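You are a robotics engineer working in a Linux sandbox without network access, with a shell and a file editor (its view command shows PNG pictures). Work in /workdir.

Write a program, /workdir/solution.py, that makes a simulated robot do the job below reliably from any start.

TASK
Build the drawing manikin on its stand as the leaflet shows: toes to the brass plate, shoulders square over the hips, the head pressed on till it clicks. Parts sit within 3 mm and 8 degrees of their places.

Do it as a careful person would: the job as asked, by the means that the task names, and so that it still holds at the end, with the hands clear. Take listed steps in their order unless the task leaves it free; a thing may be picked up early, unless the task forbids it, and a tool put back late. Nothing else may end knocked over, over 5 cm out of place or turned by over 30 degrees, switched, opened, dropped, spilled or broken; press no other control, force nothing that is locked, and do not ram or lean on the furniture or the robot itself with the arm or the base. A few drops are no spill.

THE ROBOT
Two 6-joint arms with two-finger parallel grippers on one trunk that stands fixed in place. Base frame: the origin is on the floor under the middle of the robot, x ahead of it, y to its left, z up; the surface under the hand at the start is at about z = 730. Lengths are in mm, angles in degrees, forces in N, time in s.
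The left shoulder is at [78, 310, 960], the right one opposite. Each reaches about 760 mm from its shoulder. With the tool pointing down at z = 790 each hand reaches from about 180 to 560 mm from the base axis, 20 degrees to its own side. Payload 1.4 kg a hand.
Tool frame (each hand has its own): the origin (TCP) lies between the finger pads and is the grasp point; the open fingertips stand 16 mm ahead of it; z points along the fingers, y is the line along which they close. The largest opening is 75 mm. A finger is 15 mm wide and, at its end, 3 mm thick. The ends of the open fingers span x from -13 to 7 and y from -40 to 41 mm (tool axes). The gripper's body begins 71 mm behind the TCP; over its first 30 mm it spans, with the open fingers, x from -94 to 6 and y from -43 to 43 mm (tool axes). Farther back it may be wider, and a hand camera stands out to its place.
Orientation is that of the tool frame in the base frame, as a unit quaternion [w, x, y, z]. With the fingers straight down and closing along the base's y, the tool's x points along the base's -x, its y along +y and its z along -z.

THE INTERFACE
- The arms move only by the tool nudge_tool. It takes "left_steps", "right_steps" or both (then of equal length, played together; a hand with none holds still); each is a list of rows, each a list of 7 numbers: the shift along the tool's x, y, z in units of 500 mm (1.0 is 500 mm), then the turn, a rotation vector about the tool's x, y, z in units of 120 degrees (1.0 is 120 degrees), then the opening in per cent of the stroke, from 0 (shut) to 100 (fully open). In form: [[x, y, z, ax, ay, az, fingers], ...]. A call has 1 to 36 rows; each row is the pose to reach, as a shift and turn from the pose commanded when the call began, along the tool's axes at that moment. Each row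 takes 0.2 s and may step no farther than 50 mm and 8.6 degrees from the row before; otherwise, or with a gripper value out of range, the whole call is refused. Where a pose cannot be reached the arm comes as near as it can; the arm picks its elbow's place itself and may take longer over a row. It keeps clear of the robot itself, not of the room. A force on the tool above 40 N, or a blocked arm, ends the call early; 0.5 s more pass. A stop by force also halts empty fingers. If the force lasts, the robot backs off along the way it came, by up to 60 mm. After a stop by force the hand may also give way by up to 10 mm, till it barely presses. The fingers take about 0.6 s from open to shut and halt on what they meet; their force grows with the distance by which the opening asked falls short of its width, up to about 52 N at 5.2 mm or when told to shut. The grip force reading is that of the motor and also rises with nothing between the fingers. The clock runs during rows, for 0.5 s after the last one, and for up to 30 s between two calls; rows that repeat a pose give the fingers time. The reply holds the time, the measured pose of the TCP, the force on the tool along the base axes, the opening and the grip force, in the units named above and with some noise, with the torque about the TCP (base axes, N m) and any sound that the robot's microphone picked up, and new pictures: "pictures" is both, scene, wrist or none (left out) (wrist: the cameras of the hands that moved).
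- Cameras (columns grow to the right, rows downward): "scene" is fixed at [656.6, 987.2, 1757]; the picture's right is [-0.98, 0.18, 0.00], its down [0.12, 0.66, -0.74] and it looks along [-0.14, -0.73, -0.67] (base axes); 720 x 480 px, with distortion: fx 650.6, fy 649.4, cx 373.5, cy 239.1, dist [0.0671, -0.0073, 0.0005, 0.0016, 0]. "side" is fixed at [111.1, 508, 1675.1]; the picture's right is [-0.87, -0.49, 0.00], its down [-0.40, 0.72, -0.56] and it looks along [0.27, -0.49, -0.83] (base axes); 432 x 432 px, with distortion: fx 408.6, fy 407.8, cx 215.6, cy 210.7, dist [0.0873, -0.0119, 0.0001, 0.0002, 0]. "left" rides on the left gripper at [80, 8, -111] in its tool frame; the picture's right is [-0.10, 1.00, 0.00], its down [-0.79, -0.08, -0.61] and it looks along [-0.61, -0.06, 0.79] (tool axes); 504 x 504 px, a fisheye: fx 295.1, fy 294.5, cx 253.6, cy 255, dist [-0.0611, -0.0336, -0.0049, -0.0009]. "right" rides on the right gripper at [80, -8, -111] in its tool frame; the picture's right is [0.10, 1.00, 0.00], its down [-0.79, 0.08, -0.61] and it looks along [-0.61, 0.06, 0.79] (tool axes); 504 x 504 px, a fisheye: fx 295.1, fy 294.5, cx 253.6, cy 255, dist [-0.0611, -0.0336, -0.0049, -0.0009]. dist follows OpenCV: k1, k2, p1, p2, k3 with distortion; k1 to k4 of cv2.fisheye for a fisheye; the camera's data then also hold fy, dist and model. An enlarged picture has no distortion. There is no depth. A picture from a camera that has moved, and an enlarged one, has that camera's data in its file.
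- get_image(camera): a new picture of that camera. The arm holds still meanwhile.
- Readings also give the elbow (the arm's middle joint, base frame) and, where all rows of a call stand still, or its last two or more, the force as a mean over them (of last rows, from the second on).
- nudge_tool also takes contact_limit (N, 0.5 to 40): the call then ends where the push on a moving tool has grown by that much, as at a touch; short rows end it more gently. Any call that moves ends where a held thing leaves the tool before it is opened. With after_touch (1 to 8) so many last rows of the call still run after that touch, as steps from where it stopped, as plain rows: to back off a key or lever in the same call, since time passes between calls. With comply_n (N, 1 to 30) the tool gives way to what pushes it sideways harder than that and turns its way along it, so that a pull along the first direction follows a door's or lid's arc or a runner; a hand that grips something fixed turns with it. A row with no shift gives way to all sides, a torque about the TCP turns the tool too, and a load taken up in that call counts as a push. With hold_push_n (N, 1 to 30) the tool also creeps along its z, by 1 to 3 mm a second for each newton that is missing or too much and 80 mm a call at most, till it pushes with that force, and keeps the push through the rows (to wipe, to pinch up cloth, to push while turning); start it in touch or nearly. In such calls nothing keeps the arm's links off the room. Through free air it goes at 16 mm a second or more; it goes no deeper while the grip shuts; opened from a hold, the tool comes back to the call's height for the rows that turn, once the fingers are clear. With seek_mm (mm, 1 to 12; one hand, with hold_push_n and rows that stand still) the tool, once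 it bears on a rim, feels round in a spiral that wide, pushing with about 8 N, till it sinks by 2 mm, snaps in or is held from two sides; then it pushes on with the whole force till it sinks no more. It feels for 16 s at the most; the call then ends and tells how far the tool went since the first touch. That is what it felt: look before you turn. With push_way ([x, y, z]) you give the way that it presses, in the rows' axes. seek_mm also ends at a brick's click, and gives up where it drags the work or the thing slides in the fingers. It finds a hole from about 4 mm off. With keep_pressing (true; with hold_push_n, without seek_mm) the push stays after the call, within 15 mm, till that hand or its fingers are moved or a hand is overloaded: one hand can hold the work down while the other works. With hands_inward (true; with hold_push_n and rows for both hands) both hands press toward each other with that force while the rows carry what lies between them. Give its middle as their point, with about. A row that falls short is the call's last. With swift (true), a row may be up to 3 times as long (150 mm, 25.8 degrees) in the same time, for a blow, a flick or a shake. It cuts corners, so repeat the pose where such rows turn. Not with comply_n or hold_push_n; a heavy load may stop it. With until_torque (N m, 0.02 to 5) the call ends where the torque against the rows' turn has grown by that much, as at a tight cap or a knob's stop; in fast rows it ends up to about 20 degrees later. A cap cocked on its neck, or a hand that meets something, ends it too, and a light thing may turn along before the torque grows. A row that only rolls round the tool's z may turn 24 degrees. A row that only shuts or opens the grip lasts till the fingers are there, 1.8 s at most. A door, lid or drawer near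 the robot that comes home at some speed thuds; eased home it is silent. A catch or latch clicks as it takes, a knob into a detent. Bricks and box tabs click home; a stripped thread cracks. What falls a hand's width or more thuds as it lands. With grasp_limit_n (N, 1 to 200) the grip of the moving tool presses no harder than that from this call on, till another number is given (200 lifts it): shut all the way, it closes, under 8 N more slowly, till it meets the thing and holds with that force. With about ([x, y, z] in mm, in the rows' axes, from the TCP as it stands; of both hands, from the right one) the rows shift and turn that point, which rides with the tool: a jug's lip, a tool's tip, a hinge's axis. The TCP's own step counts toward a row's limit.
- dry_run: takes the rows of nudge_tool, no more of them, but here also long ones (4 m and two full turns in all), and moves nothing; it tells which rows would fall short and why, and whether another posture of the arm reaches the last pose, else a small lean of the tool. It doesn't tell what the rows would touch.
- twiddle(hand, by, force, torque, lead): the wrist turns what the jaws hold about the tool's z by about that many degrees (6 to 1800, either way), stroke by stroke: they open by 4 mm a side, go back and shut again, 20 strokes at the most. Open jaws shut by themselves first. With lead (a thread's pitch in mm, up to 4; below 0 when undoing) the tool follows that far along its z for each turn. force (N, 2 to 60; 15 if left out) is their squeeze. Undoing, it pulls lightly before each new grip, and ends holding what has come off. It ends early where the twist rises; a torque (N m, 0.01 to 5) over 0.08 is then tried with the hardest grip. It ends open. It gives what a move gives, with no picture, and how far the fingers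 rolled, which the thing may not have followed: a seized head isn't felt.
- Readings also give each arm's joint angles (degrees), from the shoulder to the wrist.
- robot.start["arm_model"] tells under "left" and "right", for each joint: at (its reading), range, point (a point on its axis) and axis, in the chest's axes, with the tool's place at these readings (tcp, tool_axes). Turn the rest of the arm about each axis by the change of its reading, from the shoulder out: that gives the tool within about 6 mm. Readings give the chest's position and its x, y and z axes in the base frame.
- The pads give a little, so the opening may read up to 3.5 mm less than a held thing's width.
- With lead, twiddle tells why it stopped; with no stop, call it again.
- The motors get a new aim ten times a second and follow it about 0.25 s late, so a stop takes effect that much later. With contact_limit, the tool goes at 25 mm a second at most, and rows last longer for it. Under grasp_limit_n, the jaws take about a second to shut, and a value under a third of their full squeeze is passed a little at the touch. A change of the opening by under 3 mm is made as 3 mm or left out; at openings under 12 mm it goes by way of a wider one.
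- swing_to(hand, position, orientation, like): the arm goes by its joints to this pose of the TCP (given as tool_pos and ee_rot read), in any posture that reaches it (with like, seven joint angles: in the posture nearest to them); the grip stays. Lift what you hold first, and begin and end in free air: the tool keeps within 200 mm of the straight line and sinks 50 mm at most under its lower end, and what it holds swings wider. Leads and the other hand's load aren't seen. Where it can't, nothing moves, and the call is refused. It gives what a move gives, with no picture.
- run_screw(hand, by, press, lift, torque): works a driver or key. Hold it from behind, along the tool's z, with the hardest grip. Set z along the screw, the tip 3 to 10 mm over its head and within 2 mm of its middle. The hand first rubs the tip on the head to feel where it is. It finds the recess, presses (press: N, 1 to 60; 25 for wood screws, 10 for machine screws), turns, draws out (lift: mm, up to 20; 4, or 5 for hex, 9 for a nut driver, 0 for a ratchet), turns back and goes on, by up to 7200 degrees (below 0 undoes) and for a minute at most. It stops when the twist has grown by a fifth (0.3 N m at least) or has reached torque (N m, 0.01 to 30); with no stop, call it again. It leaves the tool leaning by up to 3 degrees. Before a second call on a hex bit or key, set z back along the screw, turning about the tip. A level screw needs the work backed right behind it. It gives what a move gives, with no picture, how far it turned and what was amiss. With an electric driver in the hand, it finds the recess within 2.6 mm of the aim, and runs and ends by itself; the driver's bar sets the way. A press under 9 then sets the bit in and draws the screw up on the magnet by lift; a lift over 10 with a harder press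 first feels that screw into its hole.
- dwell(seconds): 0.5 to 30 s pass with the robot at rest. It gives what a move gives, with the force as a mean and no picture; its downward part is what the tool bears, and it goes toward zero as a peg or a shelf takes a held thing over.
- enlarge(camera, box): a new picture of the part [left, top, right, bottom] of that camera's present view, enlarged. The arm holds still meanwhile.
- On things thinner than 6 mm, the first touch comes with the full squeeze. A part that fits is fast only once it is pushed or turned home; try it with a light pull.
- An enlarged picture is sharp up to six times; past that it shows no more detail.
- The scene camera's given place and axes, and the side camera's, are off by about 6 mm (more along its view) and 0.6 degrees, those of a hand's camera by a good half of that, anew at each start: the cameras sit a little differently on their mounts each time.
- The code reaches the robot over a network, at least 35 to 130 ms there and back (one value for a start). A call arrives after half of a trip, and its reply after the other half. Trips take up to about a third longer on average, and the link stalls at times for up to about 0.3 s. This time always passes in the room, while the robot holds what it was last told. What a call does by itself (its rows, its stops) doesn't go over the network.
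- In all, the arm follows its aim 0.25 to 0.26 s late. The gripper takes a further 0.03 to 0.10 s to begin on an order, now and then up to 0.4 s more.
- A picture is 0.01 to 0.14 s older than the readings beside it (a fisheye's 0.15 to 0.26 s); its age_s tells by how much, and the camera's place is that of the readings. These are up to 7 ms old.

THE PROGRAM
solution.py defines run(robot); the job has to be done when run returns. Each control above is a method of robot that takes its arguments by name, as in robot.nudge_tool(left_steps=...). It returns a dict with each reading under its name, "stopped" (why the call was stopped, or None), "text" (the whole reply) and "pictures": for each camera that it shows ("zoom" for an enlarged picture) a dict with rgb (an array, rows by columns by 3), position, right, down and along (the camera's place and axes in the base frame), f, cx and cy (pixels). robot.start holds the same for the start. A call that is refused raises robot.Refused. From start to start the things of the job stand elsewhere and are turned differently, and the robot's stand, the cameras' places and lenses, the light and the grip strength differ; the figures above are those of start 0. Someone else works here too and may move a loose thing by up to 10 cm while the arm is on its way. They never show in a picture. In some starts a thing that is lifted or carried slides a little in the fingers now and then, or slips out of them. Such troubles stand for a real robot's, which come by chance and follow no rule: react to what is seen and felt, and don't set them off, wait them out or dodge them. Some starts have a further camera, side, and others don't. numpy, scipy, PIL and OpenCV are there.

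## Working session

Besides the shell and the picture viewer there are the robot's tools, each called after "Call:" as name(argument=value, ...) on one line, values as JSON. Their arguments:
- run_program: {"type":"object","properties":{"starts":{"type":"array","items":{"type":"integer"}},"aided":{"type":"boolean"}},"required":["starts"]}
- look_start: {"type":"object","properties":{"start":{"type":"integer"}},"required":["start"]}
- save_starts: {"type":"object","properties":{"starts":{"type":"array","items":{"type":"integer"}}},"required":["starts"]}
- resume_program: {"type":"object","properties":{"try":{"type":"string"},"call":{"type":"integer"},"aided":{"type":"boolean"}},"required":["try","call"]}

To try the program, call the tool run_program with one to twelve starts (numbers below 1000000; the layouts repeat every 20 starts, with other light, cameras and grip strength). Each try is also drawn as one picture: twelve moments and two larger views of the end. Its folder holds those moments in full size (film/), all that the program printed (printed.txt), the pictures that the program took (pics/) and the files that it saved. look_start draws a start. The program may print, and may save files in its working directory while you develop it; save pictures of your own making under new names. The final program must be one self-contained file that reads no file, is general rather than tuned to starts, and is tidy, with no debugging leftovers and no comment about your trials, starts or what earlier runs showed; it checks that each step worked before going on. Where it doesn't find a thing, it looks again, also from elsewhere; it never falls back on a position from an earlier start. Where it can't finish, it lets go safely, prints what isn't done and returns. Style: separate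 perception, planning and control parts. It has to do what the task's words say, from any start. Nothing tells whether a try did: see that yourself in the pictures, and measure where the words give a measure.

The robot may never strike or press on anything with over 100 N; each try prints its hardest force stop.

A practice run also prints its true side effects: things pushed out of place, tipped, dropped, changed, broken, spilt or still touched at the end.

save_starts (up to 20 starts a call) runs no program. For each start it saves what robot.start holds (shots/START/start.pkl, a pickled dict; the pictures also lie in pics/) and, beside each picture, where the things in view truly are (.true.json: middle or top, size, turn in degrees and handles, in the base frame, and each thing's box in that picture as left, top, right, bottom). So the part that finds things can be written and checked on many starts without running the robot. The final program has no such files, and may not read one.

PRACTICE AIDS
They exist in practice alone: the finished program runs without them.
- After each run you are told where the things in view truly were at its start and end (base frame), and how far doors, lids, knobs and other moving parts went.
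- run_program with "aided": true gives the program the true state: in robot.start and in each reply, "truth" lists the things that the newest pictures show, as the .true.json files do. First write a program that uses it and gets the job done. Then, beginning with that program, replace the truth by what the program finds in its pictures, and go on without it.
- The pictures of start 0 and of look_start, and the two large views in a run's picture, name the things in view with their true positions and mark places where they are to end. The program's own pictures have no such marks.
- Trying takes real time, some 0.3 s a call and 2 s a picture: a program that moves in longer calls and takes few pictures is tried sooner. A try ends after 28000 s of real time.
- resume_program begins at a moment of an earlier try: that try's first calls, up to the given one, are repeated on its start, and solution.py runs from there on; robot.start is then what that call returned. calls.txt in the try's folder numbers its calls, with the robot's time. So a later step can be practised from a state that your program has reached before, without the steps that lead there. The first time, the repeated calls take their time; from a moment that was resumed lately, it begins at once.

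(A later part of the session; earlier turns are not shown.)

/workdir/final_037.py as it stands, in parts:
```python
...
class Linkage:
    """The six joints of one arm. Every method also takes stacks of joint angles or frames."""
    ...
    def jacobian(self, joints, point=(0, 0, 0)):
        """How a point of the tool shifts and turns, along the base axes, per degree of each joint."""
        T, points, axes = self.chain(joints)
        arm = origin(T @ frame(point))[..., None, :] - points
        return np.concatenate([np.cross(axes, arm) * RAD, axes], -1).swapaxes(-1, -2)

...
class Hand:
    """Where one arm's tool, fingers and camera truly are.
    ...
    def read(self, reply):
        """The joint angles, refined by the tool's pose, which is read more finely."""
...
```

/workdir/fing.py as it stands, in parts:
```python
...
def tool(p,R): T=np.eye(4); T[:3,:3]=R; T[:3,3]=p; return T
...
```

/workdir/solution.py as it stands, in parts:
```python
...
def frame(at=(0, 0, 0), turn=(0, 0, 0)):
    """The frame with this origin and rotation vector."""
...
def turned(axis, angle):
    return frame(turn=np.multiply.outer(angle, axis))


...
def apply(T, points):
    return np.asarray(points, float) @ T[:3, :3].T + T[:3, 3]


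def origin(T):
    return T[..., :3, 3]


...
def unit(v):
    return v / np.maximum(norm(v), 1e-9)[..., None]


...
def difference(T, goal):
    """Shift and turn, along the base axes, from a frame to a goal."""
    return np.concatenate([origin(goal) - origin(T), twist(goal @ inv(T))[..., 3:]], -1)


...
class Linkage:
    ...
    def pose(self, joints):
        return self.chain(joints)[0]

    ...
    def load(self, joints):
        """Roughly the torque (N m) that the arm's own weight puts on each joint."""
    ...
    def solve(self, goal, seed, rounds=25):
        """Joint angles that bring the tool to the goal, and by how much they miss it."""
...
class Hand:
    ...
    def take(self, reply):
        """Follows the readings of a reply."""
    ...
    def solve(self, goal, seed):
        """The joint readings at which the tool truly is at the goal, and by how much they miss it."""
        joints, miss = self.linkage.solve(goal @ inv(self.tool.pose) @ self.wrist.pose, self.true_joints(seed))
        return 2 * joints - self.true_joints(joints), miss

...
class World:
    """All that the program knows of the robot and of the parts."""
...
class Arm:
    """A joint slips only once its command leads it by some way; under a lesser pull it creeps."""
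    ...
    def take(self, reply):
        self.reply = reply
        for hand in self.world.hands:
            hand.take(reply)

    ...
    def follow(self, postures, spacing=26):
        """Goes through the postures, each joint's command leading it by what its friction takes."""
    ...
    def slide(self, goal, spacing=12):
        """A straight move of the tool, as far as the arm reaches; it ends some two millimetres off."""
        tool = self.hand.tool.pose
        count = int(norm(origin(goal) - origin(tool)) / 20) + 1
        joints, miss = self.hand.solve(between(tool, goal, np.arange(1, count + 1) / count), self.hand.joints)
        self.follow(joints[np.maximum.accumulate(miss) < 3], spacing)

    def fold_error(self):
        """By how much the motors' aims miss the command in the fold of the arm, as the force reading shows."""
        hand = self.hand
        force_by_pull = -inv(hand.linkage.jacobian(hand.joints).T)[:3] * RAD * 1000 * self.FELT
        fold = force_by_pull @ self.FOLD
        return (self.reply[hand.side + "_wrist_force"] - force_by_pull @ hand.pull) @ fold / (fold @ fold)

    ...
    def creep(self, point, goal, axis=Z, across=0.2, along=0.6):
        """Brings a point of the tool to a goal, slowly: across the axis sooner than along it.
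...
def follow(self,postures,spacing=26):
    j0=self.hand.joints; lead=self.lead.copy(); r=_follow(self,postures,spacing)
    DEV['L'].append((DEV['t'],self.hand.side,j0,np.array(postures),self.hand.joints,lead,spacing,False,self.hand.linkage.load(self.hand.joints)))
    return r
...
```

```bash
cd /workdir && cat > x14.py <<'E'
def run(robot):
    import pickle
    r=robot.dwell(seconds=1)
    st=pickle.load(open('/workdir/shots/0/start.pkl','rb')) if False else None
    print(list(robot.start.keys()))
    out=[r]
    for i in range(8):
        r=robot.dwell(seconds=10); out.append(r)
    for r in out:
        print(r['time_s'],r['left_tool_pos'],r['left_ee_rot'],r['left_joint angles'],r['left_wrist_force'],r['left_ft_torque'])
    pickle.dump((robot.start,out),open('o.pkl','wb'))
E
cat src/*.py x14.py > solution.py; sed -n '/^class Linkage/,/^class /p' src/*.py | head -90
```

```text
class Linkage:
    """The six joints of one arm. Every method also takes stacks of joint angles or frames."""

    MOVING = [0, 1, 3, 4, 5, 6]

    def __init__(self, start, side):
        model = start["arm_model"][side]
        chest = frame(start["chest position"])
        chest[:3, :3] = Rotation.from_matrix(np.transpose(start["chest axes"])).as_matrix()
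        self.zero, limits, points, axes = (np.array(model[key], float)[self.MOVING]
                                           for key in ("at", "range", "point", "axis"))
        self.low, self.high = limits.T
        self.points, self.axes = apply(chest, points), unit(axes @ chest[:3, :3].T)
        self.screws = np.zeros((6, 4, 4))
        self.screws[:, :3, :3] = np.cross(np.eye(3), self.axes[:, None])
        self.screws[:, :3, 3] = np.cross(self.points, self.axes)
        tool = frame(model["tcp"])
        tool[:3, :3] = Rotation.from_matrix(np.transpose(model["tool_axes"])).as_matrix()
        self.tool = chest @ tool

    def chain(self, joints):
        """The tool's frame, and a point on and the direction of each joint's axis."""
        T = np.broadcast_to(np.eye(4), joints.shape[:-1] + (4, 4))
        points, axes = [], []
        for i, screw in enumerate(self.screws):
            points.append(T[..., :3, :3] @ self.points[i] + origin(T))
            axes.append(T[..., :3, :3] @ self.axes[i])
            angle = (joints[..., i] - self.zero[i])[..., None, None] * RAD
            T = T @ (np.eye(4) + np.sin(angle) * screw + (1 - np.cos(angle)) * (screw @ screw))
        return T @ self.tool, np.stack(points, -2), np.stack(axes, -2)

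    def pose(self, joints):
        return self.chain(joints)[0]

    def jacobian(self, joints, point=(0, 0, 0)):
        """How a point of the tool shifts and turns, along the base axes, per degree of each joint."""
        T, points, axes = self.chain(joints)
        arm = origin(T @ frame(point))[..., None, :] - points
        return np.concatenate([np.cross(axes, arm) * RAD, axes], -1).swapaxes(-1, -2)

    def load(self, joints):
        """Roughly the torque (N m) that the arm's own weight puts on each joint."""
        T, points, axes = self.chain(joints)
        masses = np.array([0, 0.45, 0.5, 0.4, 0.35, 0.7])
        centres = points.copy()
        centres[..., 1:3, :] = (points[..., 1:3, :] + points[..., 2:4, :]) / 2
        centres[..., 5, :] = origin(T @ frame((-44, 0, -100)))
        carried = np.triu(np.ones((6, 6))) * masses
        moments = carried @ centres - carried.sum(1)[:, None] * points
        return (np.cross(moments, -9.81e-3 * Z) * axes).sum(-1)

    def solve(self, goal, seed, rounds=25):
        """Joint angles that bring the tool to the goal, and by how much they miss it."""
        joints = np.array(np.broadcast_to(seed, goal.shape[:-2] + (6,)))
        weight = np.array([1, 1, 1, 4, 4, 4])
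        for _ in range(rounds):
            error = difference(self.pose(joints), goal) * weight
            if np.abs(error).max() < 2e-3:
                break
            J = self.jacobian(joints) * weight[:, None]
            Jt = J.swapaxes(-1, -2)
            step = np.linalg.solve(Jt @ J + 0.02 * np.eye(6), Jt @ error[..., None])[..., 0]
            step /= np.maximum(np.abs(step).max(-1, keepdims=True) / 20, 1)
            joints = np.clip(joints + step, self.low, self.high)
        return joints, norm(error)


# ======================================================================================
# Perception 1: finding the outlines of known shapes in a picture.
# ======================================================================================


def chroma(rgb):
    """How warm and how red a colour is, whatever its brightness."""
    log = np.log(rgb + 4)
    return np.stack([log[..., 0] - log[..., 2], log[..., 0] - log[..., 1]], -1)


def sample(image, uv):
    flat = np.ascontiguousarray(uv.reshape(len(uv), -1, 2), np.float32)
    out = cv2.remap(image, flat, None, cv2.INTER_LINEAR, borderMode=cv2.BORDER_REPLICATE)
    return out.reshape(uv.shape[:-1] + image.shape[2:])


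def camera_frame(picture):
    T = frame(picture["position"])
    T[:3, :3] = Rotation.from_matrix(np.c_[picture["right"], picture["down"], picture["along"]]).as_matrix()
    return T
```

Call:
resume_program(try="037_start66", call=1970)

```text
start 66: the program ran to its end; ended at 7231 s after 9 calls; force stops 0; side effects: mk hand0 is still touched; picture: runs/039_start66/film.png
truly, at the start (base frame, mm): manikin shin middle [544.0, 136.0, 792.0], turned -90.0 degrees; manikin thigh middle [555.0, 199.0, 788.0], turned -90.0 degrees; manikin upper arm middle [455.0, 136.0, 776.0], turned -90.0 degrees; manikin forearm middle [455.0, 201.0, 770.0], turned -90.0 degrees; manikin hand middle [455.0, 266.0, 764.0], turned -90.0 degrees; manikin shin middle [544.0, -94.0, 792.0], turned -90.0 degrees; manikin thigh middle [555.0, -157.0, 788.0], turned -90.0 degrees; manikin upper arm middle [455.0, -94.0, 776.0], turned -90.0 degrees; manikin forearm middle [455.0, -159.0, 770.0], turned -90.0 degrees; manikin hand middle [455.0, -224.0, 764.0], turned -90.0 degrees; manikin hips middle [555.0, 276.0, 777.0], turned -90.0 degrees; manikin waist middle [373.0, 171.0, 751.0], turned -90.0 degrees; manikin chest middle [555.0, -264.0, 785.0], turned -90.0 degrees; manikin head middle [373.0, -129.0, 764.0], turned 180.0 degrees; rinsing cup middle [375.0, 441.0, 763.0], turned -90.0 degrees; clamp knob middle [365.0, 536.0, 750.0], turned 180.0 degrees
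truly, at the end (base frame, mm): manikin shin middle [509.0, 39.0, 814.0], turned -91.0 degrees; manikin thigh middle [520.0, 39.0, 896.0], turned -123.0 degrees; manikin upper arm middle [521.0, 82.0, 1071.0], turned -90.0 degrees; manikin forearm middle [521.0, 108.0, 1112.0], turned -74.0 degrees; manikin hand middle [525.0, 140.0, 1156.0], turned -89.0 degrees; manikin shin middle [509.0, 3.0, 814.0], turned -90.0 degrees; manikin thigh middle [520.0, 3.0, 896.0], turned -27.0 degrees; manikin upper arm middle [518.0, -40.0, 1071.0], turned -90.0 degrees; manikin forearm middle [518.0, -66.0, 1112.0], turned -110.0 degrees; manikin hand middle [455.0, -224.0, 764.0], turned -90.0 degrees; manikin hips middle [520.0, 21.0, 963.0], turned -90.0 degrees; manikin waist middle [520.0, 21.0, 973.0], turned -105.0 degrees; manikin chest middle [520.0, 21.0, 1025.0], turned -91.0 degrees; manikin head middle [520.0, 21.0, 1076.0], turned -137.0 degrees; manikin stand middle [520.0, 21.0, 760.0], turned -90.0 degrees
['stopped', 'text', 'time_s', 'left_tool_pos', 'left_ee_rot', 'left_wrist_force', 'left_ft_torque', 'left_gripper_width', 'left_finger_force', 'left_joint angles', 'left_elbow', 'right_tool_pos', 'right_ee_rot', 'right_wrist_force', 'right_ft_torque', 'right_gripper_width', 'right_finger_force', 'right_joint angles', 'right_elbow', 'chest position', 'chest axes', '3.00 times; it has an f, cx and cy of its own', 'pictures', 'arm_model']
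7145.8 [517.7, 142.6, 1179.9] [0.445, -0.091, 0.846, -0.279] [12.1, 8.7, 0.0, 72.0, 36.6, 77.5, 31.9] [-0.8, 0.4, -0.5] [-0.02, 0.0, 0.02]
7156.4 [517.8, 142.9, 1180.0] [0.445, -0.091, 0.846, -0.279] [12.0, 8.7, 0.0, 72.0, 36.6, 77.5, 31.9] [-0.8, -1.1, -0.2] [0.02, 0.01, 0.05]
7167.1 [517.7, 143.2, 1180.3] [0.445, -0.091, 0.846, -0.279] [12.0, 8.7, 0.0, 72.0, 36.6, 77.5, 31.9] [0.1, -0.4, -0.8] [-0.01, 0.0, 0.06]
7177.7 [517.7, 143.4, 1180.3] [0.445, -0.091, 0.846, -0.279] [12.0, 8.7, 0.0, 72.0, 36.7, 77.5, 31.9] [-0.2, -0.3, 0.7] [-0.01, -0.02, 0.01]
7188.4 [517.7, 143.5, 1180.3] [0.445, -0.091, 0.846, -0.279] [11.9, 8.7, 0.0, 72.0, 36.7, 77.5, 31.9] [0.7, -0.4, 0.0] [0.0, -0.01, 0.04]
7199.0 [517.7, 143.5, 1180.3] [0.445, -0.091, 0.846, -0.279] [11.9, 8.7, 0.0, 72.0, 36.7, 77.5, 31.9] [0.1, -0.5, 0.0] [-0.01, -0.04, 0.01]
7209.6 [517.7, 143.6, 1180.4] [0.445, -0.091, 0.846, -0.279] [11.9, 8.7, 0.0, 72.0, 36.7, 77.5, 31.9] [-0.1, -0.1, -0.2] [-0.02, -0.03, -0.01]
7220.2 [517.6, 143.6, 1180.4] [0.444, -0.091, 0.846, -0.28] [11.9, 8.7, 0.0, 72.0, 36.7, 77.5, 31.9] [0.0, -0.1, -0.5] [0.0, -0.03, -0.01]
7230.8 [517.6, 143.7, 1180.4] [0.444, -0.091, 0.846, -0.28] [11.9, 8.7, 0.0, 72.0, 36.7, 77.5, 31.9] [0.8, 0.2, 0.3] [-0.05, 0.02, 0.06]
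```

```bash
cd /workdir && python - <<'E'
import pickle,sys
sys.path.insert(0,'.')
exec(open('final_037.py').read())
np.set_printoptions(precision=3,suppress=True,linewidth=200)
st,out=pickle.load(open('runs/039_start66/o.pkl','rb'))
L=Linkage(st,'left')
h=SimpleNamespace(side='left',linkage=L)
q0=Hand.read(h,st)
print(st['time_s'],q0,st['left_wrist_force'],st['left_ft_torque'])
for r in out: print(r['time_s'],Hand.read(h,r)-q0)
print(L.jacobian(q0)); print(L.load(q0)); print(L.low,L.high)
print(np.mean([r['left_wrist_force'] for r in out],0),np.mean([r['left_ft_torque'] for r in out],0))
E
```

```text
7144.2 [12.064  8.702 72.023 36.614 77.61  31.894] [-0.3, -0.5, 0.0] [-0.01, -0.04, 0.05]
7145.8 [-0.034  0.002  0.002 -0.    -0.071 -0.007]
7156.4 [-0.08   0.001 -0.007 -0.003 -0.095 -0.01 ]
7167.1 [-0.112 -0.036 -0.015  0.014 -0.098 -0.015]
7177.7 [-0.133 -0.028 -0.048  0.07  -0.095 -0.021]
7188.4 [-0.155 -0.031 -0.046  0.073 -0.119 -0.021]
7199.0 [-0.155 -0.031 -0.046  0.073 -0.119 -0.021]
7209.6 [-0.166 -0.039 -0.051  0.075 -0.119 -0.023]
7220.2 [-0.178 -0.045 -0.047  0.093 -0.161  0.002]
7230.8 [-0.189 -0.049 -0.045  0.097 -0.161 -0.001]
[[-2.749  3.757 -0.697 -2.382  1.46  -0.072]
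 [-7.989 -0.803  0.149  0.509  2.498 -0.636]
 [-0.    -8.037 -7.34  -3.288 -0.468  0.425]
 [ 0.     0.209  0.209  0.209  0.449 -0.804]
 [ 0.     0.978  0.978  0.978 -0.096  0.391]
 [-1.     0.    -0.    -0.     0.888  0.449]]
[ 0.     5.858  5.005  1.134  0.045 -0.   ]
[-148.  -88.    2.  -88.    2. -118.] [173. 118. 175.  88. 178. 118.]
[-0.022 -0.256 -0.133] [-0.011 -0.011  0.026]
```

```bash
cd /workdir && cat > x14.py <<'E'
np.set_printoptions(precision=2,suppress=True,linewidth=250)
def run(robot):
    st=dict(robot.start); st['pictures']={s:robot.get_image(camera=s)['pictures'][s] for s in ('left','right')}
    W=World(st); h=W.hands[0]; robot.start.update(st); arm=Arm(robot,W,h)
    m=h.read(st); h.command=m+np.array([-0.21,0,0,0,0,0]); h.take(st); arm.fingers=0.0
    point=np.array([0,0,25.]); axis=unit(np.array([0,.55,.83]))
    _send=arm.send; f=open('log.txt','w')
    def send(c,**k):
        r=_send(c,**k)
        print(r['time_s'],len(c),'err',goal-apply(h.tool.pose,point),'pull',h.pull,'fold',round(arm.fold_error(),2),'q',h.read(r)-m,file=f); return r
    arm.send=send
    p0=apply(h.tool.pose,point)
    for d in ([0,-2,1],[1,0,2],[-1,-2,3],[0,0.5,1],[1,-1.5,2]):
        goal=p0+d; print('GOAL',d,file=f); arm.creep(point,goal,axis)
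    f.close()
E
cat src/*.py x14.py > solution.py
```

```text
(no output)
```

Call:
resume_program(try="037_start66", call=1970)

```text
start 66: the program ran to its end; ended at 7593 s after 93 calls; force stops 0; side effects: mk hand0 is still touched; picture: runs/040_start66/film.png
truly, at the start (base frame, mm): manikin shin middle [544.0, 136.0, 792.0], turned -90.0 degrees; manikin thigh middle [555.0, 199.0, 788.0], turned -90.0 degrees; manikin upper arm middle [455.0, 136.0, 776.0], turned -90.0 degrees; manikin forearm middle [455.0, 201.0, 770.0], turned -90.0 degrees; manikin hand middle [455.0, 266.0, 764.0], turned -90.0 degrees; manikin shin middle [544.0, -94.0, 792.0], turned -90.0 degrees; manikin thigh middle [555.0, -157.0, 788.0], turned -90.0 degrees; manikin upper arm middle [455.0, -94.0, 776.0], turned -90.0 degrees; manikin forearm middle [455.0, -159.0, 770.0], turned -90.0 degrees; manikin hand middle [455.0, -224.0, 764.0], turned -90.0 degrees; manikin hips middle [555.0, 276.0, 777.0], turned -90.0 degrees; manikin waist middle [373.0, 171.0, 751.0], turned -90.0 degrees; manikin chest middle [555.0, -264.0, 785.0], turned -90.0 degrees; manikin head middle [373.0, -129.0, 764.0], turned 180.0 degrees; rinsing cup middle [375.0, 441.0, 763.0], turned -90.0 degrees; clamp knob middle [365.0, 536.0, 750.0], turned 180.0 degrees
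truly, at the end (base frame, mm): manikin shin middle [509.0, 39.0, 814.0], turned -91.0 degrees; manikin thigh middle [520.0, 39.0, 896.0], turned -123.0 degrees; manikin upper arm middle [521.0, 82.0, 1071.0], turned -90.0 degrees; manikin forearm middle [521.0, 108.0, 1112.0], turned -74.0 degrees; manikin hand middle [526.0, 137.0, 1158.0], turned -89.0 degrees; manikin shin middle [509.0, 3.0, 814.0], turned -90.0 degrees; manikin thigh middle [520.0, 3.0, 896.0], turned -27.0 degrees; manikin upper arm middle [518.0, -40.0, 1071.0], turned -90.0 degrees; manikin forearm middle [518.0, -66.0, 1112.0], turned -110.0 degrees; manikin hand middle [455.0, -224.0, 764.0], turned -90.0 degrees; manikin hips middle [520.0, 21.0, 963.0], turned -90.0 degrees; manikin waist middle [520.0, 21.0, 973.0], turned -105.0 degrees; manikin chest middle [520.0, 21.0, 1025.0], turned -91.0 degrees; manikin head middle [520.0, 21.0, 1076.0], turned -137.0 degrees; manikin stand middle [520.0, 21.0, 760.0], turned -90.0 degrees
```

```bash
cd /workdir && cat runs/040_start66/log.txt | cut -c1-170
```

```text
GOAL [0, -2, 1]
7145.7 3 err [ 0.18 -2.19  0.97] pull [ 0.35  0.53 -0.31 -0.35  0.46  0.31] fold 0.2 q [ 0.31 -0.    0.01  0.03  0.04  0.1 ]
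7152.5 30 err [ 0.28 -1.13  1.21] pull [ 0.22  0.48 -0.28 -0.35  0.41  0.31] fold 0.38 q [ 0.44  0.05 -0.02  0.03  0.09  0.1 ]
7153.8 3 err [ 0.32 -1.02  1.28] pull [ 0.16  0.68 -0.77 -0.06  0.37  0.28] fold 0.47 q [ 0.45  0.06 -0.02  0.03  0.09  0.1 ]
7160.4 30 err [ 0.3  -0.55  1.02] pull [ 0.12  0.69 -0.8   0.04  0.38  0.3 ] fold 0.45 q [ 0.5   0.04  0.01 -0.07  0.08  0.09]
7167.1 30 err [ 0.09 -0.55  0.7 ] pull [ 0.12  0.65 -0.71  0.03  0.38  0.3 ] fold 0.56 q [ 0.5   0.08 -0.07 -0.06  0.08  0.09]
7173.8 30 err [ 0.1  -0.34  0.6 ] pull [ 0.1   0.65 -0.7   0.04  0.38  0.29] fold 0.56 q [ 0.52  0.08 -0.09 -0.07  0.08  0.1 ]
7175.0 3 err [ 0.08 -0.14  0.57] pull [ 0.11  0.54 -0.83  0.26  0.41  0.3 ] fold 0.35 q [ 0.54  0.12 -0.16 -0.02  0.08  0.1 ]
7181.7 30 err [0.18 0.3  0.57] pull [ 0.06  0.52 -0.78  0.22  0.39  0.3 ] fold 0.53 q [ 0.6   0.14 -0.21  0.02  0.1   0.11]
7182.9 3 err [0.43 0.94 0.36] pull [-0.26  0.21 -0.87  0.71 -0.01  0.04] fold 0.2 q [ 0.32  0.12 -0.21  0.01 -0.01  0.09]
7189.5 30 err [ 0.13  0.95 -0.37] pull [-0.25  0.17 -0.74  0.73 -0.    0.07] fold 0.16 q [ 0.32  0.15 -0.34 -0.   -0.02  0.06]
7190.8 3 err [ 0.24  0.21 -0.52] pull [-0.26 -0.24  0.21  0.18 -0.08  0.08] fold 0.23 q [ 0.24  0.11 -0.37  0.1  -0.02  0.01]
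7197.4 30 err [ 0.25 -0.14  0.04] pull [-0.23 -0.23  0.13  0.16 -0.11  0.06] fold 0.2 q [ 0.22  0.1  -0.29  0.11  0.01  0.03]
7198.6 3 err [ 0.26 -0.21  0.4 ] pull [-0.03  1.25 -0.81 -0.44  0.29  0.27] fold 0.6 q [ 0.53  0.1  -0.11 -0.06  0.06  0.06]
7199.8 3 err [ 0.28 -0.22  0.35] pull [-0.    0.86 -0.84 -0.05  0.31  0.29] fold 0.31 q [ 0.52  0.12 -0.2   0.04  0.06  0.06]
7206.4 30 err [ 0.13 -0.1   0.02] pull [-0.02  0.84 -0.77 -0.05  0.3   0.29] fold 0.28 q [ 0.54  0.14 -0.27  0.04  0.08  0.05]
7207.3 1 err [ 0.21  0.33 -0.24] pull [-0.23 -0.02  0.06 -0.01  0.05  0.03] fold 0.09 q [ 0.26  0.12 -0.31  0.05  0.01  0.  ]
GOAL [1, 0, 2]
7213.9 30 err [1.23 2.2  0.88] pull [-0.21 -0.04  0.09 -0.06  0.07  0.03] fold 0.15 q [ 0.24  0.14 -0.34  0.1  -0.01  0.  ]
7220.6 30 err [1.32 2.12 0.98] pull [-0.19 -0.03  0.07 -0.08  0.1   0.02] fold 0.15 q [ 0.23  0.12 -0.32  0.11 -0.04  0.01]
7221.8 3 err [1.03 1.75 0.91] pull [-0.3   0.86 -0.52 -0.32 -0.08 -0.07] fold 0.65 q [ 0.19  0.14 -0.26 -0.01  0.    0.03]
7228.4 30 err [0.91 1.75 1.02] pull [-0.3   0.82 -0.47 -0.35 -0.08 -0.06] fold 0.38 q [ 0.19  0.18 -0.3   0.02  0.    0.02]
7235.0 30 err [0.71 1.63 1.02] pull [-0.28  0.8  -0.46 -0.33 -0.06 -0.06] fold 0.54 q [ 0.16  0.2  -0.31  0.   -0.02  0.02]
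7241.7 30 err [0.51 1.41 1.03] pull [-0.25  0.78 -0.45 -0.31 -0.06 -0.06] fold 0.48 q [ 0.14  0.22 -0.33 -0.01 -0.01  0.02]
7242.9 3 err [0.45 1.37 0.89] pull [-0.33  0.29 -0.55  0.3  -0.13 -0.09] fold 0.3 q [ 0.13  0.21 -0.38  0.03 -0.02  0.02]
7249.5 30 err [0.48 1.27 0.6 ] pull [-0.31  0.29 -0.49  0.26 -0.12 -0.06] fold 0.43 q [ 0.12  0.22 -0.44  0.08 -0.03 -0.02]
7256.2 30 err [0.66 1.07 0.59] pull [-0.3   0.32 -0.51  0.23 -0.12 -0.05] fold 0.42 q [ 0.1   0.18 -0.42  0.11 -0.03 -0.03]
7262.8 30 err [0.65 0.95 0.47] pull [-0.28  0.33 -0.51  0.23 -0.1  -0.06] fold 0.5 q [ 0.08  0.17 -0.42  0.1  -0.05 -0.02]
7269.4 30 err [0.64 0.85 0.37] pull [-0.26  0.32 -0.46  0.19 -0.1  -0.05] fold 0.36 q [ 0.07  0.19 -0.47  0.14 -0.05 -0.03]
7276.1 30 err [0.64 0.85 0.37] pull [-0.26  0.32 -0.46  0.19 -0.1  -0.05] fold 0.45 q [ 0.07  0.19 -0.47  0.14 -0.05 -0.03]
7282.7 30 err [0.63 0.74 0.26] pull [-0.25  0.33 -0.46  0.19 -0.1  -0.05] fold 0.59 q [ 0.06  0.18 -0.48  0.15 -0.05 -0.03]
7289.4 30 err [0.63 0.73 0.26] pull [-0.24  0.33 -0.46  0.19 -0.07 -0.05] fold 0.37 q [ 0.05  0.18 -0.48  0.14 -0.08 -0.02]
7296.0 30 err [0.73 0.73 0.26] pull [-0.25  0.34 -0.47  0.18 -0.07 -0.05] fold 0.47 q [ 0.05  0.17 -0.47  0.16 -0.08 -0.02]
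7302.7 30 err [0.77 0.66 0.28] pull [-0.22  0.32 -0.43  0.12 -0.02 -0.04] fold 0.53 q [ 0.02  0.19 -0.51  0.21 -0.13 -0.04]
7304.0 3 err [0.63 0.5  0.43] pull [-0.24  1.14 -0.96 -0.16 -0.07 -0.08] fold 0.55 q [ 0.01  0.2  -0.43  0.11 -0.11 -0.02]
7310.6 30 err [0.42 0.5  0.21] pull [-0.24  1.11 -0.89 -0.16 -0.07 -0.08] fold 0.43 q [ 0.01  0.24 -0.5   0.11 -0.11 -0.01]
7317.3 30 err [0.2 0.4 0. ] pull [-0.22  1.07 -0.82 -0.17 -0.08 -0.08] fold 0.53 q [-0.01  0.28 -0.58  0.13 -0.1  -0.02]
7323.9 30 err [-0.01  0.51 -0.08] pull [-0.23  1.03 -0.77 -0.16 -0.07 -0.08] fold 0.46 q [-0.01  0.32 -0.62  0.11 -0.11 -0.01]
7325.1 3 err [-0.62  0.06 -0.31] pull [-0.28 -0.62  0.14  0.65 -0.17 -0.06] fold 0.17 q [-0.07  0.34 -0.79  0.19 -0.11 -0.09]
7326.3 3 err [-0.34  0.06 -0.45] pull [ 0.06 -0.82  0.31  0.63  0.23  0.07] fold 0.06 q [ 0.08  0.29 -0.78  0.24 -0.08  0.01]
7333.0 30 err [ 0.03  0.1  -0.34] pull [ 0.07 -0.77  0.26  0.58  0.27  0.1 ] fold -0.02 q [ 0.07  0.25 -0.73  0.28 -0.12 -0.02]
7334.2 3 err [0.16 0.42 0.06] pull [-0.19  0.35  0.31 -0.58 -0.04 -0.06] fold 0.18 q [-0.01  0.26 -0.57  0.14 -0.11 -0.02]
7335.4 3 err [0.07 0.14 0.02] pull [-0.3   0.07 -0.17  0.2  -0.15 -0.07] fold 0.33 q [-0.05  0.26 -0.63  0.19 -0.13 -0.08]
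7336.2 1 err [0.31 1.03 0.02] pull [-0.29 -0.01  0.    0.01  0.02 -0.05] fold 0.38 q [ 0.04  0.27 -0.62  0.17 -0.14 -0.02]
GOAL [-1, -2, 3]
7337.5 3 err [-1.74 -1.42  0.89] pull [ 0.19 -0.97  0.05  0.81  0.39  0.29] fold 0.27 q [ 0.35  0.24 -0.73  0.32 -0.03  0.  ]
7344.1 30 err [-1.21 -0.98  0.77] pull [ 0.12 -0.9   0.    0.78  0.36  0.28] fold 0.32 q [ 0.42  0.17 -0.68  0.34 -0.01  0.01]
7350.8 30 err [-0.75 -0.76  0.77] pull [ 0.08 -0.84 -0.05  0.75  0.33  0.27] fold 0.33 q [ 0.46  0.11 -0.63  0.38  0.02  0.02]
7357.4 30 err [-0.35 -0.52  0.65] pull [ 0.05 -0.79 -0.07  0.72  0.35  0.31] fold 0.25 q [ 0.49  0.06 -0.61  0.41  0.01 -0.01]
7358.6 3 err [-0.16  0.09  0.63] pull [ 0.23 -0.66 -0.37  0.86  0.37  0.36] fold 0.26 q [ 0.6   0.06 -0.6   0.41  0.1   0.07]
7364.9 28 err [0.31 0.57 0.09] pull [ 0.21 -0.61 -0.37  0.86  0.5   0.42] fold 0.04 q [ 0.62  0.01 -0.61  0.41 -0.02  0.01]
7366.1 3 err [0.4  0.57 0.26] pull [-0.31  0.32 -0.28 -0.09 -0.16  0.05] fold -0.17 q [ 0.27  0.02 -0.52  0.32 -0.14 -0.03]
7372.7 30 err [ 0.17  0.33 -0.04] pull [-0.29  0.29 -0.2  -0.12 -0.2   0.04] fold -0.1 q [ 0.25  0.05 -0.6   0.35 -0.1  -0.01]
7377.4 20 err [ 0.16  0.32 -0.17] pull [-0.3   0.3  -0.21 -0.09 -0.21  0.04] fold -0.08 q [ 0.26  0.04 -0.59  0.32 -0.09 -0.02]
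7378.6 3 err [ 0.07  0.1  -0.2 ] pull [-0.3   0.29  0.16 -0.44 -0.22  0.03] fold -0.24 q [ 0.22  0.04 -0.6   0.32 -0.11 -0.02]
7380.1 3 err [ 0.21  0.49 -0.24] pull [-0.21  0.34  0.39 -0.74 -0.12  0.09] fold -0.06 q [ 0.28  0.05 -0.6   0.32 -0.09 -0.01]
7386.5 29 err [0.15 0.52 0.2 ] pull [-0.2   0.33  0.34 -0.71 -0.07  0.1 ] fold -0.16 q [ 0.26  0.06 -0.54  0.28 -0.14 -0.03]
7387.8 3 err [0.02 0.15 0.03] pull [-0.29 -0.29  0.11  0.17 -0.2   0.02] fold -0.09 q [ 0.22  0.04 -0.6   0.35 -0.13 -0.02]
7388.6 1 err [0.01 0.13 0.03] pull [-0.19 -0.   -0.    0.    0.01 -0.  ] fold 0.14 q [ 0.22  0.06 -0.6   0.34 -0.12 -0.02]
GOAL [0, 0.5, 1]
7395.2 30 err [ 1.01  2.53 -1.87] pull [-0.18  0.   -0.01 -0.    0.02  0.  ] fold 0.13 q [ 0.21  0.06 -0.59  0.35 -0.13 -0.02]
7401.8 30 err [ 1.31  2.64 -1.87] pull [-0.2   0.03 -0.04 -0.03  0.02  0.  ] fold 0.25 q [ 0.23  0.02 -0.57  0.38 -0.13 -0.02]
7408.5 30 err [ 1.31  2.64 -1.87] pull [-0.2   0.03 -0.04 -0.03  0.02  0.  ] fold 0.21 q [ 0.23  0.02 -0.57  0.38 -0.13 -0.02]
7415.2 30 err [ 1.3   2.54 -1.87] pull [-0.19  0.04 -0.04 -0.04  0.02  0.01] fold 0.11 q [ 0.21  0.02 -0.57  0.38 -0.13 -0.02]
7421.8 30 err [ 1.31  2.43 -1.87] pull [-0.18  0.06 -0.08 -0.    0.02  0.07] fold 0.21 q [ 0.21 -0.01 -0.52  0.35 -0.13 -0.08]
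7428.4 30 err [ 1.44  2.42 -1.75] pull [-0.18  0.06 -0.06 -0.07  0.02  0.07] fold 0.13 q [ 0.21 -0.   -0.55  0.41 -0.13 -0.09]
7435.1 30 err [ 1.46  2.41 -1.76] pull [-0.18  0.07 -0.08 -0.05  0.01  0.07] fold 0.17 q [ 0.21 -0.02 -0.52  0.4  -0.12 -0.09]
7441.7 30 err [ 1.45  2.3  -1.76] pull [-0.17  0.08 -0.08 -0.05  0.01  0.07] fold 0.16 q [ 0.2  -0.02 -0.52  0.4  -0.12 -0.09]
7448.4 30 err [ 1.45  2.3  -1.76] pull [-0.17  0.08 -0.08 -0.05  0.01  0.07] fold 0.09 q [ 0.2  -0.02 -0.52  0.4  -0.12 -0.09]
7455.0 30 err [ 1.55  2.31 -1.76] pull [-0.18  0.09 -0.09 -0.06  0.02  0.07] fold 0.02 q [ 0.2  -0.03 -0.51  0.41 -0.13 -0.09]
7461.6 30 err [ 1.55  2.31 -1.87] pull [-0.18  0.09 -0.08 -0.06  0.02  0.07] fold 0.11 q [ 0.2  -0.04 -0.52  0.41 -0.13 -0.09]
7462.4 1 err [ 1.23  2.08 -1.84] pull [-0.15 -0.04  0.03  0.03  0.05 -0.02] fold 0.06 q [ 0.15  0.   -0.55  0.39 -0.18 -0.07]
GOAL [1, -1.5, 2]
7463.7 3 err [ 2.29 -0.16 -0.73] pull [-0.07  1.19 -0.5  -0.68  0.15  0.07] fold 0.65 q [ 0.27 -0.01 -0.43  0.29 -0.1  -0.07]
7470.3 30 err [ 2.07 -0.08 -0.4 ] pull [-0.08  1.14 -0.48 -0.67  0.17  0.11] fold 0.67 q [ 0.28  0.05 -0.45  0.28 -0.12 -0.11]
7471.6 3 err [ 2.68  1.7  -0.16] pull [-0.13  1.38 -0.98 -0.43  0.2   0.11] fold 0.61 q [ 0.36  0.05 -0.39  0.23 -0.12 -0.1 ]
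7478.2 30 err [ 2.36  1.81 -0.24] pull [-0.13  1.31 -0.88 -0.44  0.2   0.11] fold 0.67 q [ 0.36  0.12 -0.49  0.24 -0.12 -0.1 ]
7484.8 30 err [ 2.07  1.9  -0.34] pull [-0.14  1.27 -0.84 -0.4   0.19  0.11] fold 0.55 q [ 0.37  0.16 -0.53  0.2  -0.12 -0.09]
7491.6 30 err [ 1.85  2.03 -0.33] pull [-0.13  1.2  -0.76 -0.42  0.23  0.09] fold 0.56 q [ 0.37  0.23 -0.61  0.22 -0.15 -0.08]
7498.2 30 err [ 1.66  2.15 -0.32] pull [-0.15  1.17 -0.74 -0.4   0.2   0.09] fold 0.56 q [ 0.38  0.26 -0.63  0.2  -0.12 -0.07]
7504.9 30 err [ 1.34  2.04 -0.32] pull [-0.13  1.12 -0.67 -0.4   0.2   0.09] fold 0.45 q [ 0.36  0.32 -0.69  0.2  -0.12 -0.08]
7511.5 30 err [ 1.11  2.16 -0.21] pull [-0.14  1.09 -0.68 -0.35  0.2   0.09] fold 0.55 q [ 0.37  0.35 -0.69  0.15 -0.12 -0.08]
7518.1 30 err [ 0.91  2.25 -0.1 ] pull [-0.14  1.05 -0.67 -0.32  0.2   0.09] fold 0.5 q [ 0.38  0.38 -0.7   0.12 -0.12 -0.07]
7524.8 30 err [0.8  2.26 0.23] pull [-0.14  1.01 -0.66 -0.33  0.2   0.09] fold 0.73 q [ 0.37  0.42 -0.71  0.13 -0.12 -0.08]
7526.0 3 err [ 0.3   1.48 -0.04] pull [-0.23  0.3  -0.46  0.23  0.07  0.01] fold 0.49 q [ 0.26  0.45 -0.83  0.2  -0.17 -0.09]
7532.6 30 err [ 0.3   1.48 -0.04] pull [-0.23  0.3  -0.46  0.23  0.07  0.01] fold 0.34 q [ 0.26  0.45 -0.83  0.2  -0.17 -0.09]
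7539.2 30 err [ 0.3   1.48 -0.15] pull [-0.23  0.31 -0.45  0.23  0.07  0.01] fold 0.31 q [ 0.26  0.44 -0.84  0.2  -0.17 -0.09]
7545.9 30 err [ 0.3   1.48 -0.15] pull [-0.23  0.31 -0.45  0.23  0.07  0.01] fold 0.37 q [ 0.26  0.44 -0.84  0.2  -0.17 -0.09]
7552.5 30 err [ 0.31  1.51 -0.15] pull [-0.2   0.28 -0.4   0.19  0.14  0.02] fold 0.35 q [ 0.23  0.47 -0.88  0.24 -0.24 -0.1 ]
7559.1 30 err [ 0.2   1.4  -0.15] pull [-0.19  0.27 -0.4   0.2   0.14  0.02] fold 0.35 q [ 0.22  0.48 -0.89  0.23 -0.24 -0.1 ]
7565.8 30 err [ 0.2   1.4  -0.15] pull [-0.19  0.27 -0.4   0.2   0.14  0.02] fold 0.3 q [ 0.22  0.48 -0.89  0.23 -0.24 -0.1 ]
7572.4 30 err [ 0.2   1.4  -0.26] pull [-0.19  0.27 -0.39  0.2   0.14  0.02] fold 0.34 q [ 0.22  0.48 -0.9   0.23 -0.24 -0.1 ]
7579.1 30 err [ 0.2   1.4  -0.15] pull [-0.19  0.27 -0.4   0.2   0.14  0.02] fold 0.24 q [ 0.22  0.48 -0.89  0.23 -0.24 -0.1 ]
7585.7 30 err [ 0.2   1.4  -0.15] pull [-0.19  0.27 -0.4   0.2   0.14  0.02] fold 0.35 q [ 0.22  0.48 -0.89  0.23 -0.24 -0.1 ]
7592.3 30 err [ 0.2   1.4  -0.15] pull [-0.19  0.27 -0.4   0.2   0.14  0.02] fold 0.31 q [ 0.22  0.48 -0.89  0.23 -0.24 -0.1 ]
7593.1 1 err [ 0.03  1.07 -0.18] pull [-0.16 -0.01  0.02 -0.   -0.01  0.  ] fold 0.09 q [ 0.19  0.48 -0.9   0.23 -0.24 -0.11]
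```

```bash
cd /workdir && cat > t38.py <<'E'
import sys,glob,pickle,numpy as np
np.set_printoptions(precision=2,suppress=True,linewidth=250)
for d in sorted(sum([glob.glob(f'runs/{r}_start*') for r in sys.argv[1:]],[])):
    try: W,_=pickle.load(open(d+'/W.pkl','rb'))
    except Exception: continue
    for side in ('left','right'):
        R=[]
        for a,b in zip(W,W[1:]):
            if a[1]==b[1]==side and 4<b[0]-a[0]<7.5 and np.abs(b[2]-a[2]).max()<0.25 and np.abs(b[3]-a[3]).max()<0.25:
                R.append((b[0],(a[3][0]+b[3][0])/2,(a[3][0]-b[3][0])/(b[0]-a[0])))
        R=np.array(R)
        A=np.c_[R[:,1],np.ones(len(R))]; c=np.linalg.lstsq(A,R[:,2],rcond=None)[0]
        res=R[:,2]/c[0]-R[:,1]
        # episodes
        ep=np.split(np.arange(len(R)),np.where(np.diff(R[:,0])>30)[0]+1)
        print(d[5:],side[0],len(R),f'rate {c[0]:.3f} bias {c[1]/c[0]:+.2f} sd {res.std():.2f}',' '.join(f'{res[e].mean():+.2f}' for e in ep if len(e)>7))
E
python t38.py 035 038
```

```text
035_start31 l 236 rate 0.013 bias +0.04 sd 0.24 -0.02 -0.03 -0.09 -0.13 +0.02 +0.03 -0.02 -0.04 +0.03 +0.30 +0.15 +0.16 +0.12 +0.17
035_start31 r 182 rate 0.017 bias +0.03 sd 0.18 +0.11 -0.05 -0.05 -0.07 +0.03 -0.03 +0.14 +0.21
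035_start32 l 205 rate 0.023 bias -0.05 sd 0.14 -0.03 -0.02 -0.13 -0.10 -0.19 -0.02 -0.04 -0.06 -0.10 +0.11
035_start32 r 235 rate 0.015 bias +0.04 sd 0.20 +0.05 +0.01 -0.05 +0.04 -0.05 -0.02 -0.01 +0.08 +0.05 +0.20
035_start33 l 362 rate 0.011 bias -0.03 sd 0.33 -0.06 +0.01 -0.09 -0.05 -0.31 +0.34 -0.11 -0.05 -0.04 +0.23 +0.02 -0.06
035_start33 r 257 rate 0.017 bias +0.15 sd 0.17 +0.08 +0.12 +0.14 +0.11 +0.07 +0.12 +0.23 +0.21 +0.20 +0.25
035_start34 l 296 rate 0.016 bias +0.07 sd 0.15 +0.02 +0.09 +0.07 +0.08 -0.00 +0.10 +0.17 +0.05 +0.09 +0.07
035_start34 r 246 rate 0.016 bias +0.03 sd 0.17 -0.00 +0.07 -0.06 +0.03 -0.01 +0.12 -0.05 +0.16 -0.05 -0.02
035_start35 l 260 rate 0.012 bias +0.07 sd 0.29 +0.18 +0.08 +0.08 +0.13 +0.18 +0.02 -0.08 +0.10 +0.01 +0.16 -0.05 -0.07
035_start35 r 208 rate 0.019 bias +0.03 sd 0.13 +0.02 +0.08 -0.07 +0.01 -0.07 +0.06 -0.00 +0.08 +0.02
035_start36 l 256 rate 0.017 bias +0.02 sd 0.17 +0.01 -0.15 -0.03 -0.04 -0.04 +0.05 +0.02 -0.01 +0.21 +0.12 +0.14 -0.00 +0.10
035_start36 r 184 rate 0.015 bias -0.01 sd 0.19 +0.02 -0.08 -0.06 -0.08 +0.06 +0.09 -0.01 -0.17 +0.07
035_start37 l 363 rate 0.010 bias -0.07 sd 0.32 -0.02 -0.15 -0.07 -0.06 +0.07 +0.03 -0.07 -0.12 +0.03 -0.13 -0.09
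035_start37 r 201 rate 0.013 bias +0.10 sd 0.21 +0.08 +0.07 -0.01 +0.22 +0.06 +0.25 +0.18 -0.02
035_start38 l 283 rate 0.009 bias +0.10 sd 0.33 +0.05 -0.01 -0.10 +0.14 +0.08 -0.09 +0.20 +0.39 +0.13 +0.26
035_start38 r 231 rate 0.013 bias +0.00 sd 0.23 +0.08 -0.02 +0.01 +0.04 -0.07 -0.11 +0.05 -0.05 +0.04
035_start39 l 186 rate 0.013 bias +0.02 sd 0.25 -0.01 -0.08 -0.00 +0.13 -0.14 +0.04 +0.01 +0.22 +0.01
035_start39 r 213 rate 0.019 bias +0.08 sd 0.15 +0.03 +0.04 -0.05 +0.04 +0.08 +0.12 +0.17 +0.15 +0.19 +0.05 +0.10
035_start40 l 247 rate 0.016 bias +0.00 sd 0.20 -0.02 -0.04 -0.13 +0.09 -0.20 +0.09 -0.05 -0.03 +0.07 +0.05 -0.02 +0.16
035_start40 r 175 rate 0.020 bias +0.09 sd 0.13 +0.03 +0.08 +0.02 -0.03 +0.13 +0.19 +0.17 +0.16
035_start41 l 324 rate 0.014 bias -0.11 sd 0.23 -0.11 -0.04 -0.18 -0.04 -0.00 -0.06 -0.15 -0.19 -0.15 -0.21 -0.08 -0.28 +0.02
035_start41 r 210 rate 0.018 bias +0.03 sd 0.17 -0.00 +0.07 -0.04 +0.09 +0.13 -0.07 +0.07
035_start42 l 328 rate 0.011 bias -0.03 sd 0.21 +0.04 -0.05 -0.05 -0.10 -0.07 -0.07 -0.18 -0.19 -0.07 +0.11 -0.02
035_start42 r 184 rate 0.016 bias +0.03 sd 0.19 -0.03 +0.04 -0.08 +0.07 +0.06 +0.04 +0.29
038_start66 l 320 rate 0.009 bias -0.01 sd 0.36 -0.07 -0.12 -0.17 +0.16 -0.13 -0.14 -0.17 +0.07 +0.24 -0.08 +0.20
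038_start66 r 168 rate 0.010 bias +0.10 sd 0.34 +0.01 +0.15 +0.09 -0.25 +0.07 +0.10 +0.07 +0.18
038_start68 l 305 rate 0.013 bias -0.05 sd 0.23 -0.11 -0.01 -0.09 -0.16 -0.07 -0.00 +0.02 -0.10 +0.09 -0.10 -0.10 +0.07
038_start68 r 254 rate 0.010 bias -0.14 sd 0.35 +0.04 -0.09 -0.08 -0.05 -0.03 -0.08 -0.43 -0.03
```

```bash
cd /workdir && cat > x14.py <<'E'
np.set_printoptions(precision=2,suppress=True,linewidth=250)
def run(robot):
    st=dict(robot.start); st['pictures']={s:robot.get_image(camera=s)['pictures'][s] for s in ('left','right')}
    W=World(st); h=W.hands[0]; robot.start.update(st); arm=Arm(robot,W,h)
    m=h.read(st); h.command=m+np.array([0.2,0,0,0,0,0]); h.take(st); arm.fingers=0.0
    f=open('log.txt','w')
    def P(*a): print(*a,file=f); f.flush()
    def probe(name):
        # let all joints creep to their aims, and compare with the believed command
        arm.send([h.read(arm.reply)]*2)
        q=[]
        for i in range(8):
            r=robot.dwell(seconds=30); arm.take(r); q.append(h.read(r)-h.command)
        P(name,'aim-command',q[1],q[3],q[-1],'tool',difference(h.linkage.pose(h.command),h.linkage.pose(h.read(r))))
    def resync():
        T=h.linkage.pose(h.command)
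        j=list(arm.reply['left_joint angles'])
        r=robot.swing_to(hand='left',position=[float(x) for x in origin(T)],orientation=[float(x) for x in np.roll(Rotation.from_matrix(T[:3,:3]).as_quat(),1)],like=j)
        P('swing took',r['time_s']-arm.reply['time_s'],'moved',h.read(r)-h.read(arm.reply)); arm.take(r)
    arm.slide(frame((0,15,22))@h.tool.pose)
    probe('first'); probe('again')
    resync(); probe('after swing'); probe('again')
    rng=np.random.default_rng(0); q0=h.command.copy()
    for k in range(3):
        for i in range(150): arm.send([q0+rng.normal(0,.3,6)])
        arm.send([q0]); probe('after 150 small')
    resync(); probe('after swing')
    q1=h.solve(frame((-60,100,0))@h.tool.pose@turned(Y,-20),q0)[0]
    for k in range(2):
        for i in range(10): arm.follow([q1]); arm.follow([q0])
        probe('after 20 large')
    resync(); probe('after swing')
E
cat src/*.py x14.py > solution.py
```

```text
(no output)
```

Call:
resume_program(try="037_start66", call=1970)

```text
start 66: the program ran to its end; ended at 10326 s after 598 calls; force stops 0; side effects: mk hand0 is still touched; picture: runs/041_start66/film.png
truly, at the start (base frame, mm): manikin shin middle [544.0, 136.0, 792.0], turned -90.0 degrees; manikin thigh middle [555.0, 199.0, 788.0], turned -90.0 degrees; manikin upper arm middle [455.0, 136.0, 776.0], turned -90.0 degrees; manikin forearm middle [455.0, 201.0, 770.0], turned -90.0 degrees; manikin hand middle [455.0, 266.0, 764.0], turned -90.0 degrees; manikin shin middle [544.0, -94.0, 792.0], turned -90.0 degrees; manikin thigh middle [555.0, -157.0, 788.0], turned -90.0 degrees; manikin upper arm middle [455.0, -94.0, 776.0], turned -90.0 degrees; manikin forearm middle [455.0, -159.0, 770.0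], turned -90.0 degrees; manikin hand middle [455.0, -224.0, 764.0], turned -90.0 degrees; manikin hips middle [555.0, 276.0, 777.0], turned -90.0 degrees; manikin waist middle [373.0, 171.0, 751.0], turned -90.0 degrees; manikin chest middle [555.0, -264.0, 785.0], turned -90.0 degrees; manikin head middle [373.0, -129.0, 764.0], turned 180.0 degrees; rinsing cup middle [375.0, 441.0, 763.0], turned -90.0 degrees; clamp knob middle [365.0, 536.0, 750.0], turned 180.0 degrees
truly, at the end (base frame, mm): manikin shin middle [509.0, 39.0, 814.0], turned -91.0 degrees; manikin thigh middle [520.0, 39.0, 896.0], turned -123.0 degrees; manikin upper arm middle [521.0, 82.0, 1071.0], turned -90.0 degrees; manikin forearm middle [521.0, 108.0, 1112.0], turned -74.0 degrees; manikin hand middle [524.0, 163.0, 1180.0], turned -69.0 degrees; manikin shin middle [509.0, 3.0, 814.0], turned -90.0 degrees; manikin thigh middle [520.0, 3.0, 896.0], turned -27.0 degrees; manikin upper arm middle [518.0, -40.0, 1071.0], turned -90.0 degrees; manikin forearm middle [518.0, -66.0, 1112.0], turned -110.0 degrees; manikin hand middle [455.0, -224.0, 764.0], turned -90.0 degrees; manikin hips middle [520.0, 21.0, 963.0], turned -90.0 degrees; manikin waist middle [520.0, 21.0, 973.0], turned -105.0 degrees; manikin chest middle [520.0, 21.0, 1025.0], turned -91.0 degrees; manikin head middle [520.0, 21.0, 1076.0], turned -137.0 degrees
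```

```bash
cd /workdir && cat runs/041_start66/log.txt | cut -c1-250
```

```text
first aim-command [-0.29 -0.09  0.23  0.02 -0.14 -0.08] [-0.33 -0.14  0.3  -0.03 -0.21 -0.09] [-0.35 -0.21  0.31 -0.02 -0.23 -0.08] tool [-0.43  2.41 -0.4  -0.03  0.07  0.11]
again aim-command [-0.26 -0.09  0.21  0.   -0.1  -0.1 ] [-0.29 -0.11  0.22  0.02 -0.11 -0.11] [-0.3  -0.16  0.24  0.03 -0.13 -0.11] tool [-0.26  2.29 -0.57  0.05  0.08  0.14]
swing took 0.8000000000001819 moved [ 0.15  0.01  0.    0.01  0.02 -0.  ]
after swing aim-command [-0.01 -0.    0.08 -0.   -0.01 -0.  ] [-0.   -0.06  0.19 -0.08  0.02 -0.02] [ 0.01 -0.05  0.17 -0.1   0.04  0.02] tool [ 0.01  0.01 -0.51  0.    0.03  0.03]
again aim-command [-0.   -0.   -0.01 -0.   -0.    0.  ] [-0.01 -0.   -0.01 -0.01 -0.04 -0.02] [-0.01 -0.   -0.01 -0.02 -0.04 -0.02] tool [-0.01 -0.01  0.2  -0.01 -0.04 -0.03]
after 150 small aim-command [-0.04 -0.04 -0.1   0.02 -0.09  0.01] [-0.01 -0.07 -0.12  0.07 -0.01  0.02] [-0.01 -0.09 -0.11  0.1  -0.03  0.03] tool [-0.61  0.09  1.19 -0.05 -0.08 -0.  ]
after 150 small aim-command [ 0.1   0.06 -0.42  0.16  0.01  0.05] [ 0.11  0.02 -0.39  0.2   0.11  0.03] [ 0.09 -0.02 -0.4   0.37  0.12  0.06] tool [-0.93 -0.29  1.79 -0.   -0.04  0.04]
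after 150 small aim-command [-0.03  0.03 -0.4   0.19 -0.02  0.02] [ 0.   -0.   -0.48  0.31  0.11  0.1 ] [ 0.   -0.01 -0.48  0.42  0.1   0.09] tool [-0.79  0.3   2.11 -0.04 -0.04  0.13]
swing took 0.8999999999996362 moved [ 0.03  0.01 -0.   -0.01  0.02  0.  ]
after swing aim-command [ 0.01  0.02 -0.06  0.03 -0.    0.  ] [ 0.01  0.06 -0.11  0.1  -0.   -0.  ] [ 0.02  0.12 -0.09  0.08  0.   -0.01] tool [ 0.3  -0.19 -0.58  0.02  0.1  -0.02]
after 20 large aim-command [-0.12  0.11 -0.42  0.05 -0.11 -0.03] [-0.1   0.11 -0.43  0.04 -0.11 -0.02] [-0.1   0.18 -0.52  0.18 -0.13 -0.03] tool [ 0.5   0.39  1.7  -0.06 -0.15 -0.03]
after 20 large aim-command [-0.09  0.19 -0.55  0.   -0.05 -0.01] [-0.08  0.32 -0.75  0.13 -0.08 -0.05] [-0.09  0.36 -0.75  0.22 -0.07 -0.02] tool [ 1.3   0.41  1.81 -0.04 -0.18  0.02]
swing took 0.9000000000014552 moved [ 0.08 -0.03 -0.01  0.01  0.09  0.01]
after swing aim-command [-0.05  0.03  0.02 -0.01 -0.09 -0.01] [-0.02  0.02  0.02 -0.   -0.04 -0.04] [-0.02  0.04  0.01  0.02 -0.01 -0.06] tool [ 0.13  0.11 -0.49  0.05  0.05 -0.03]
```

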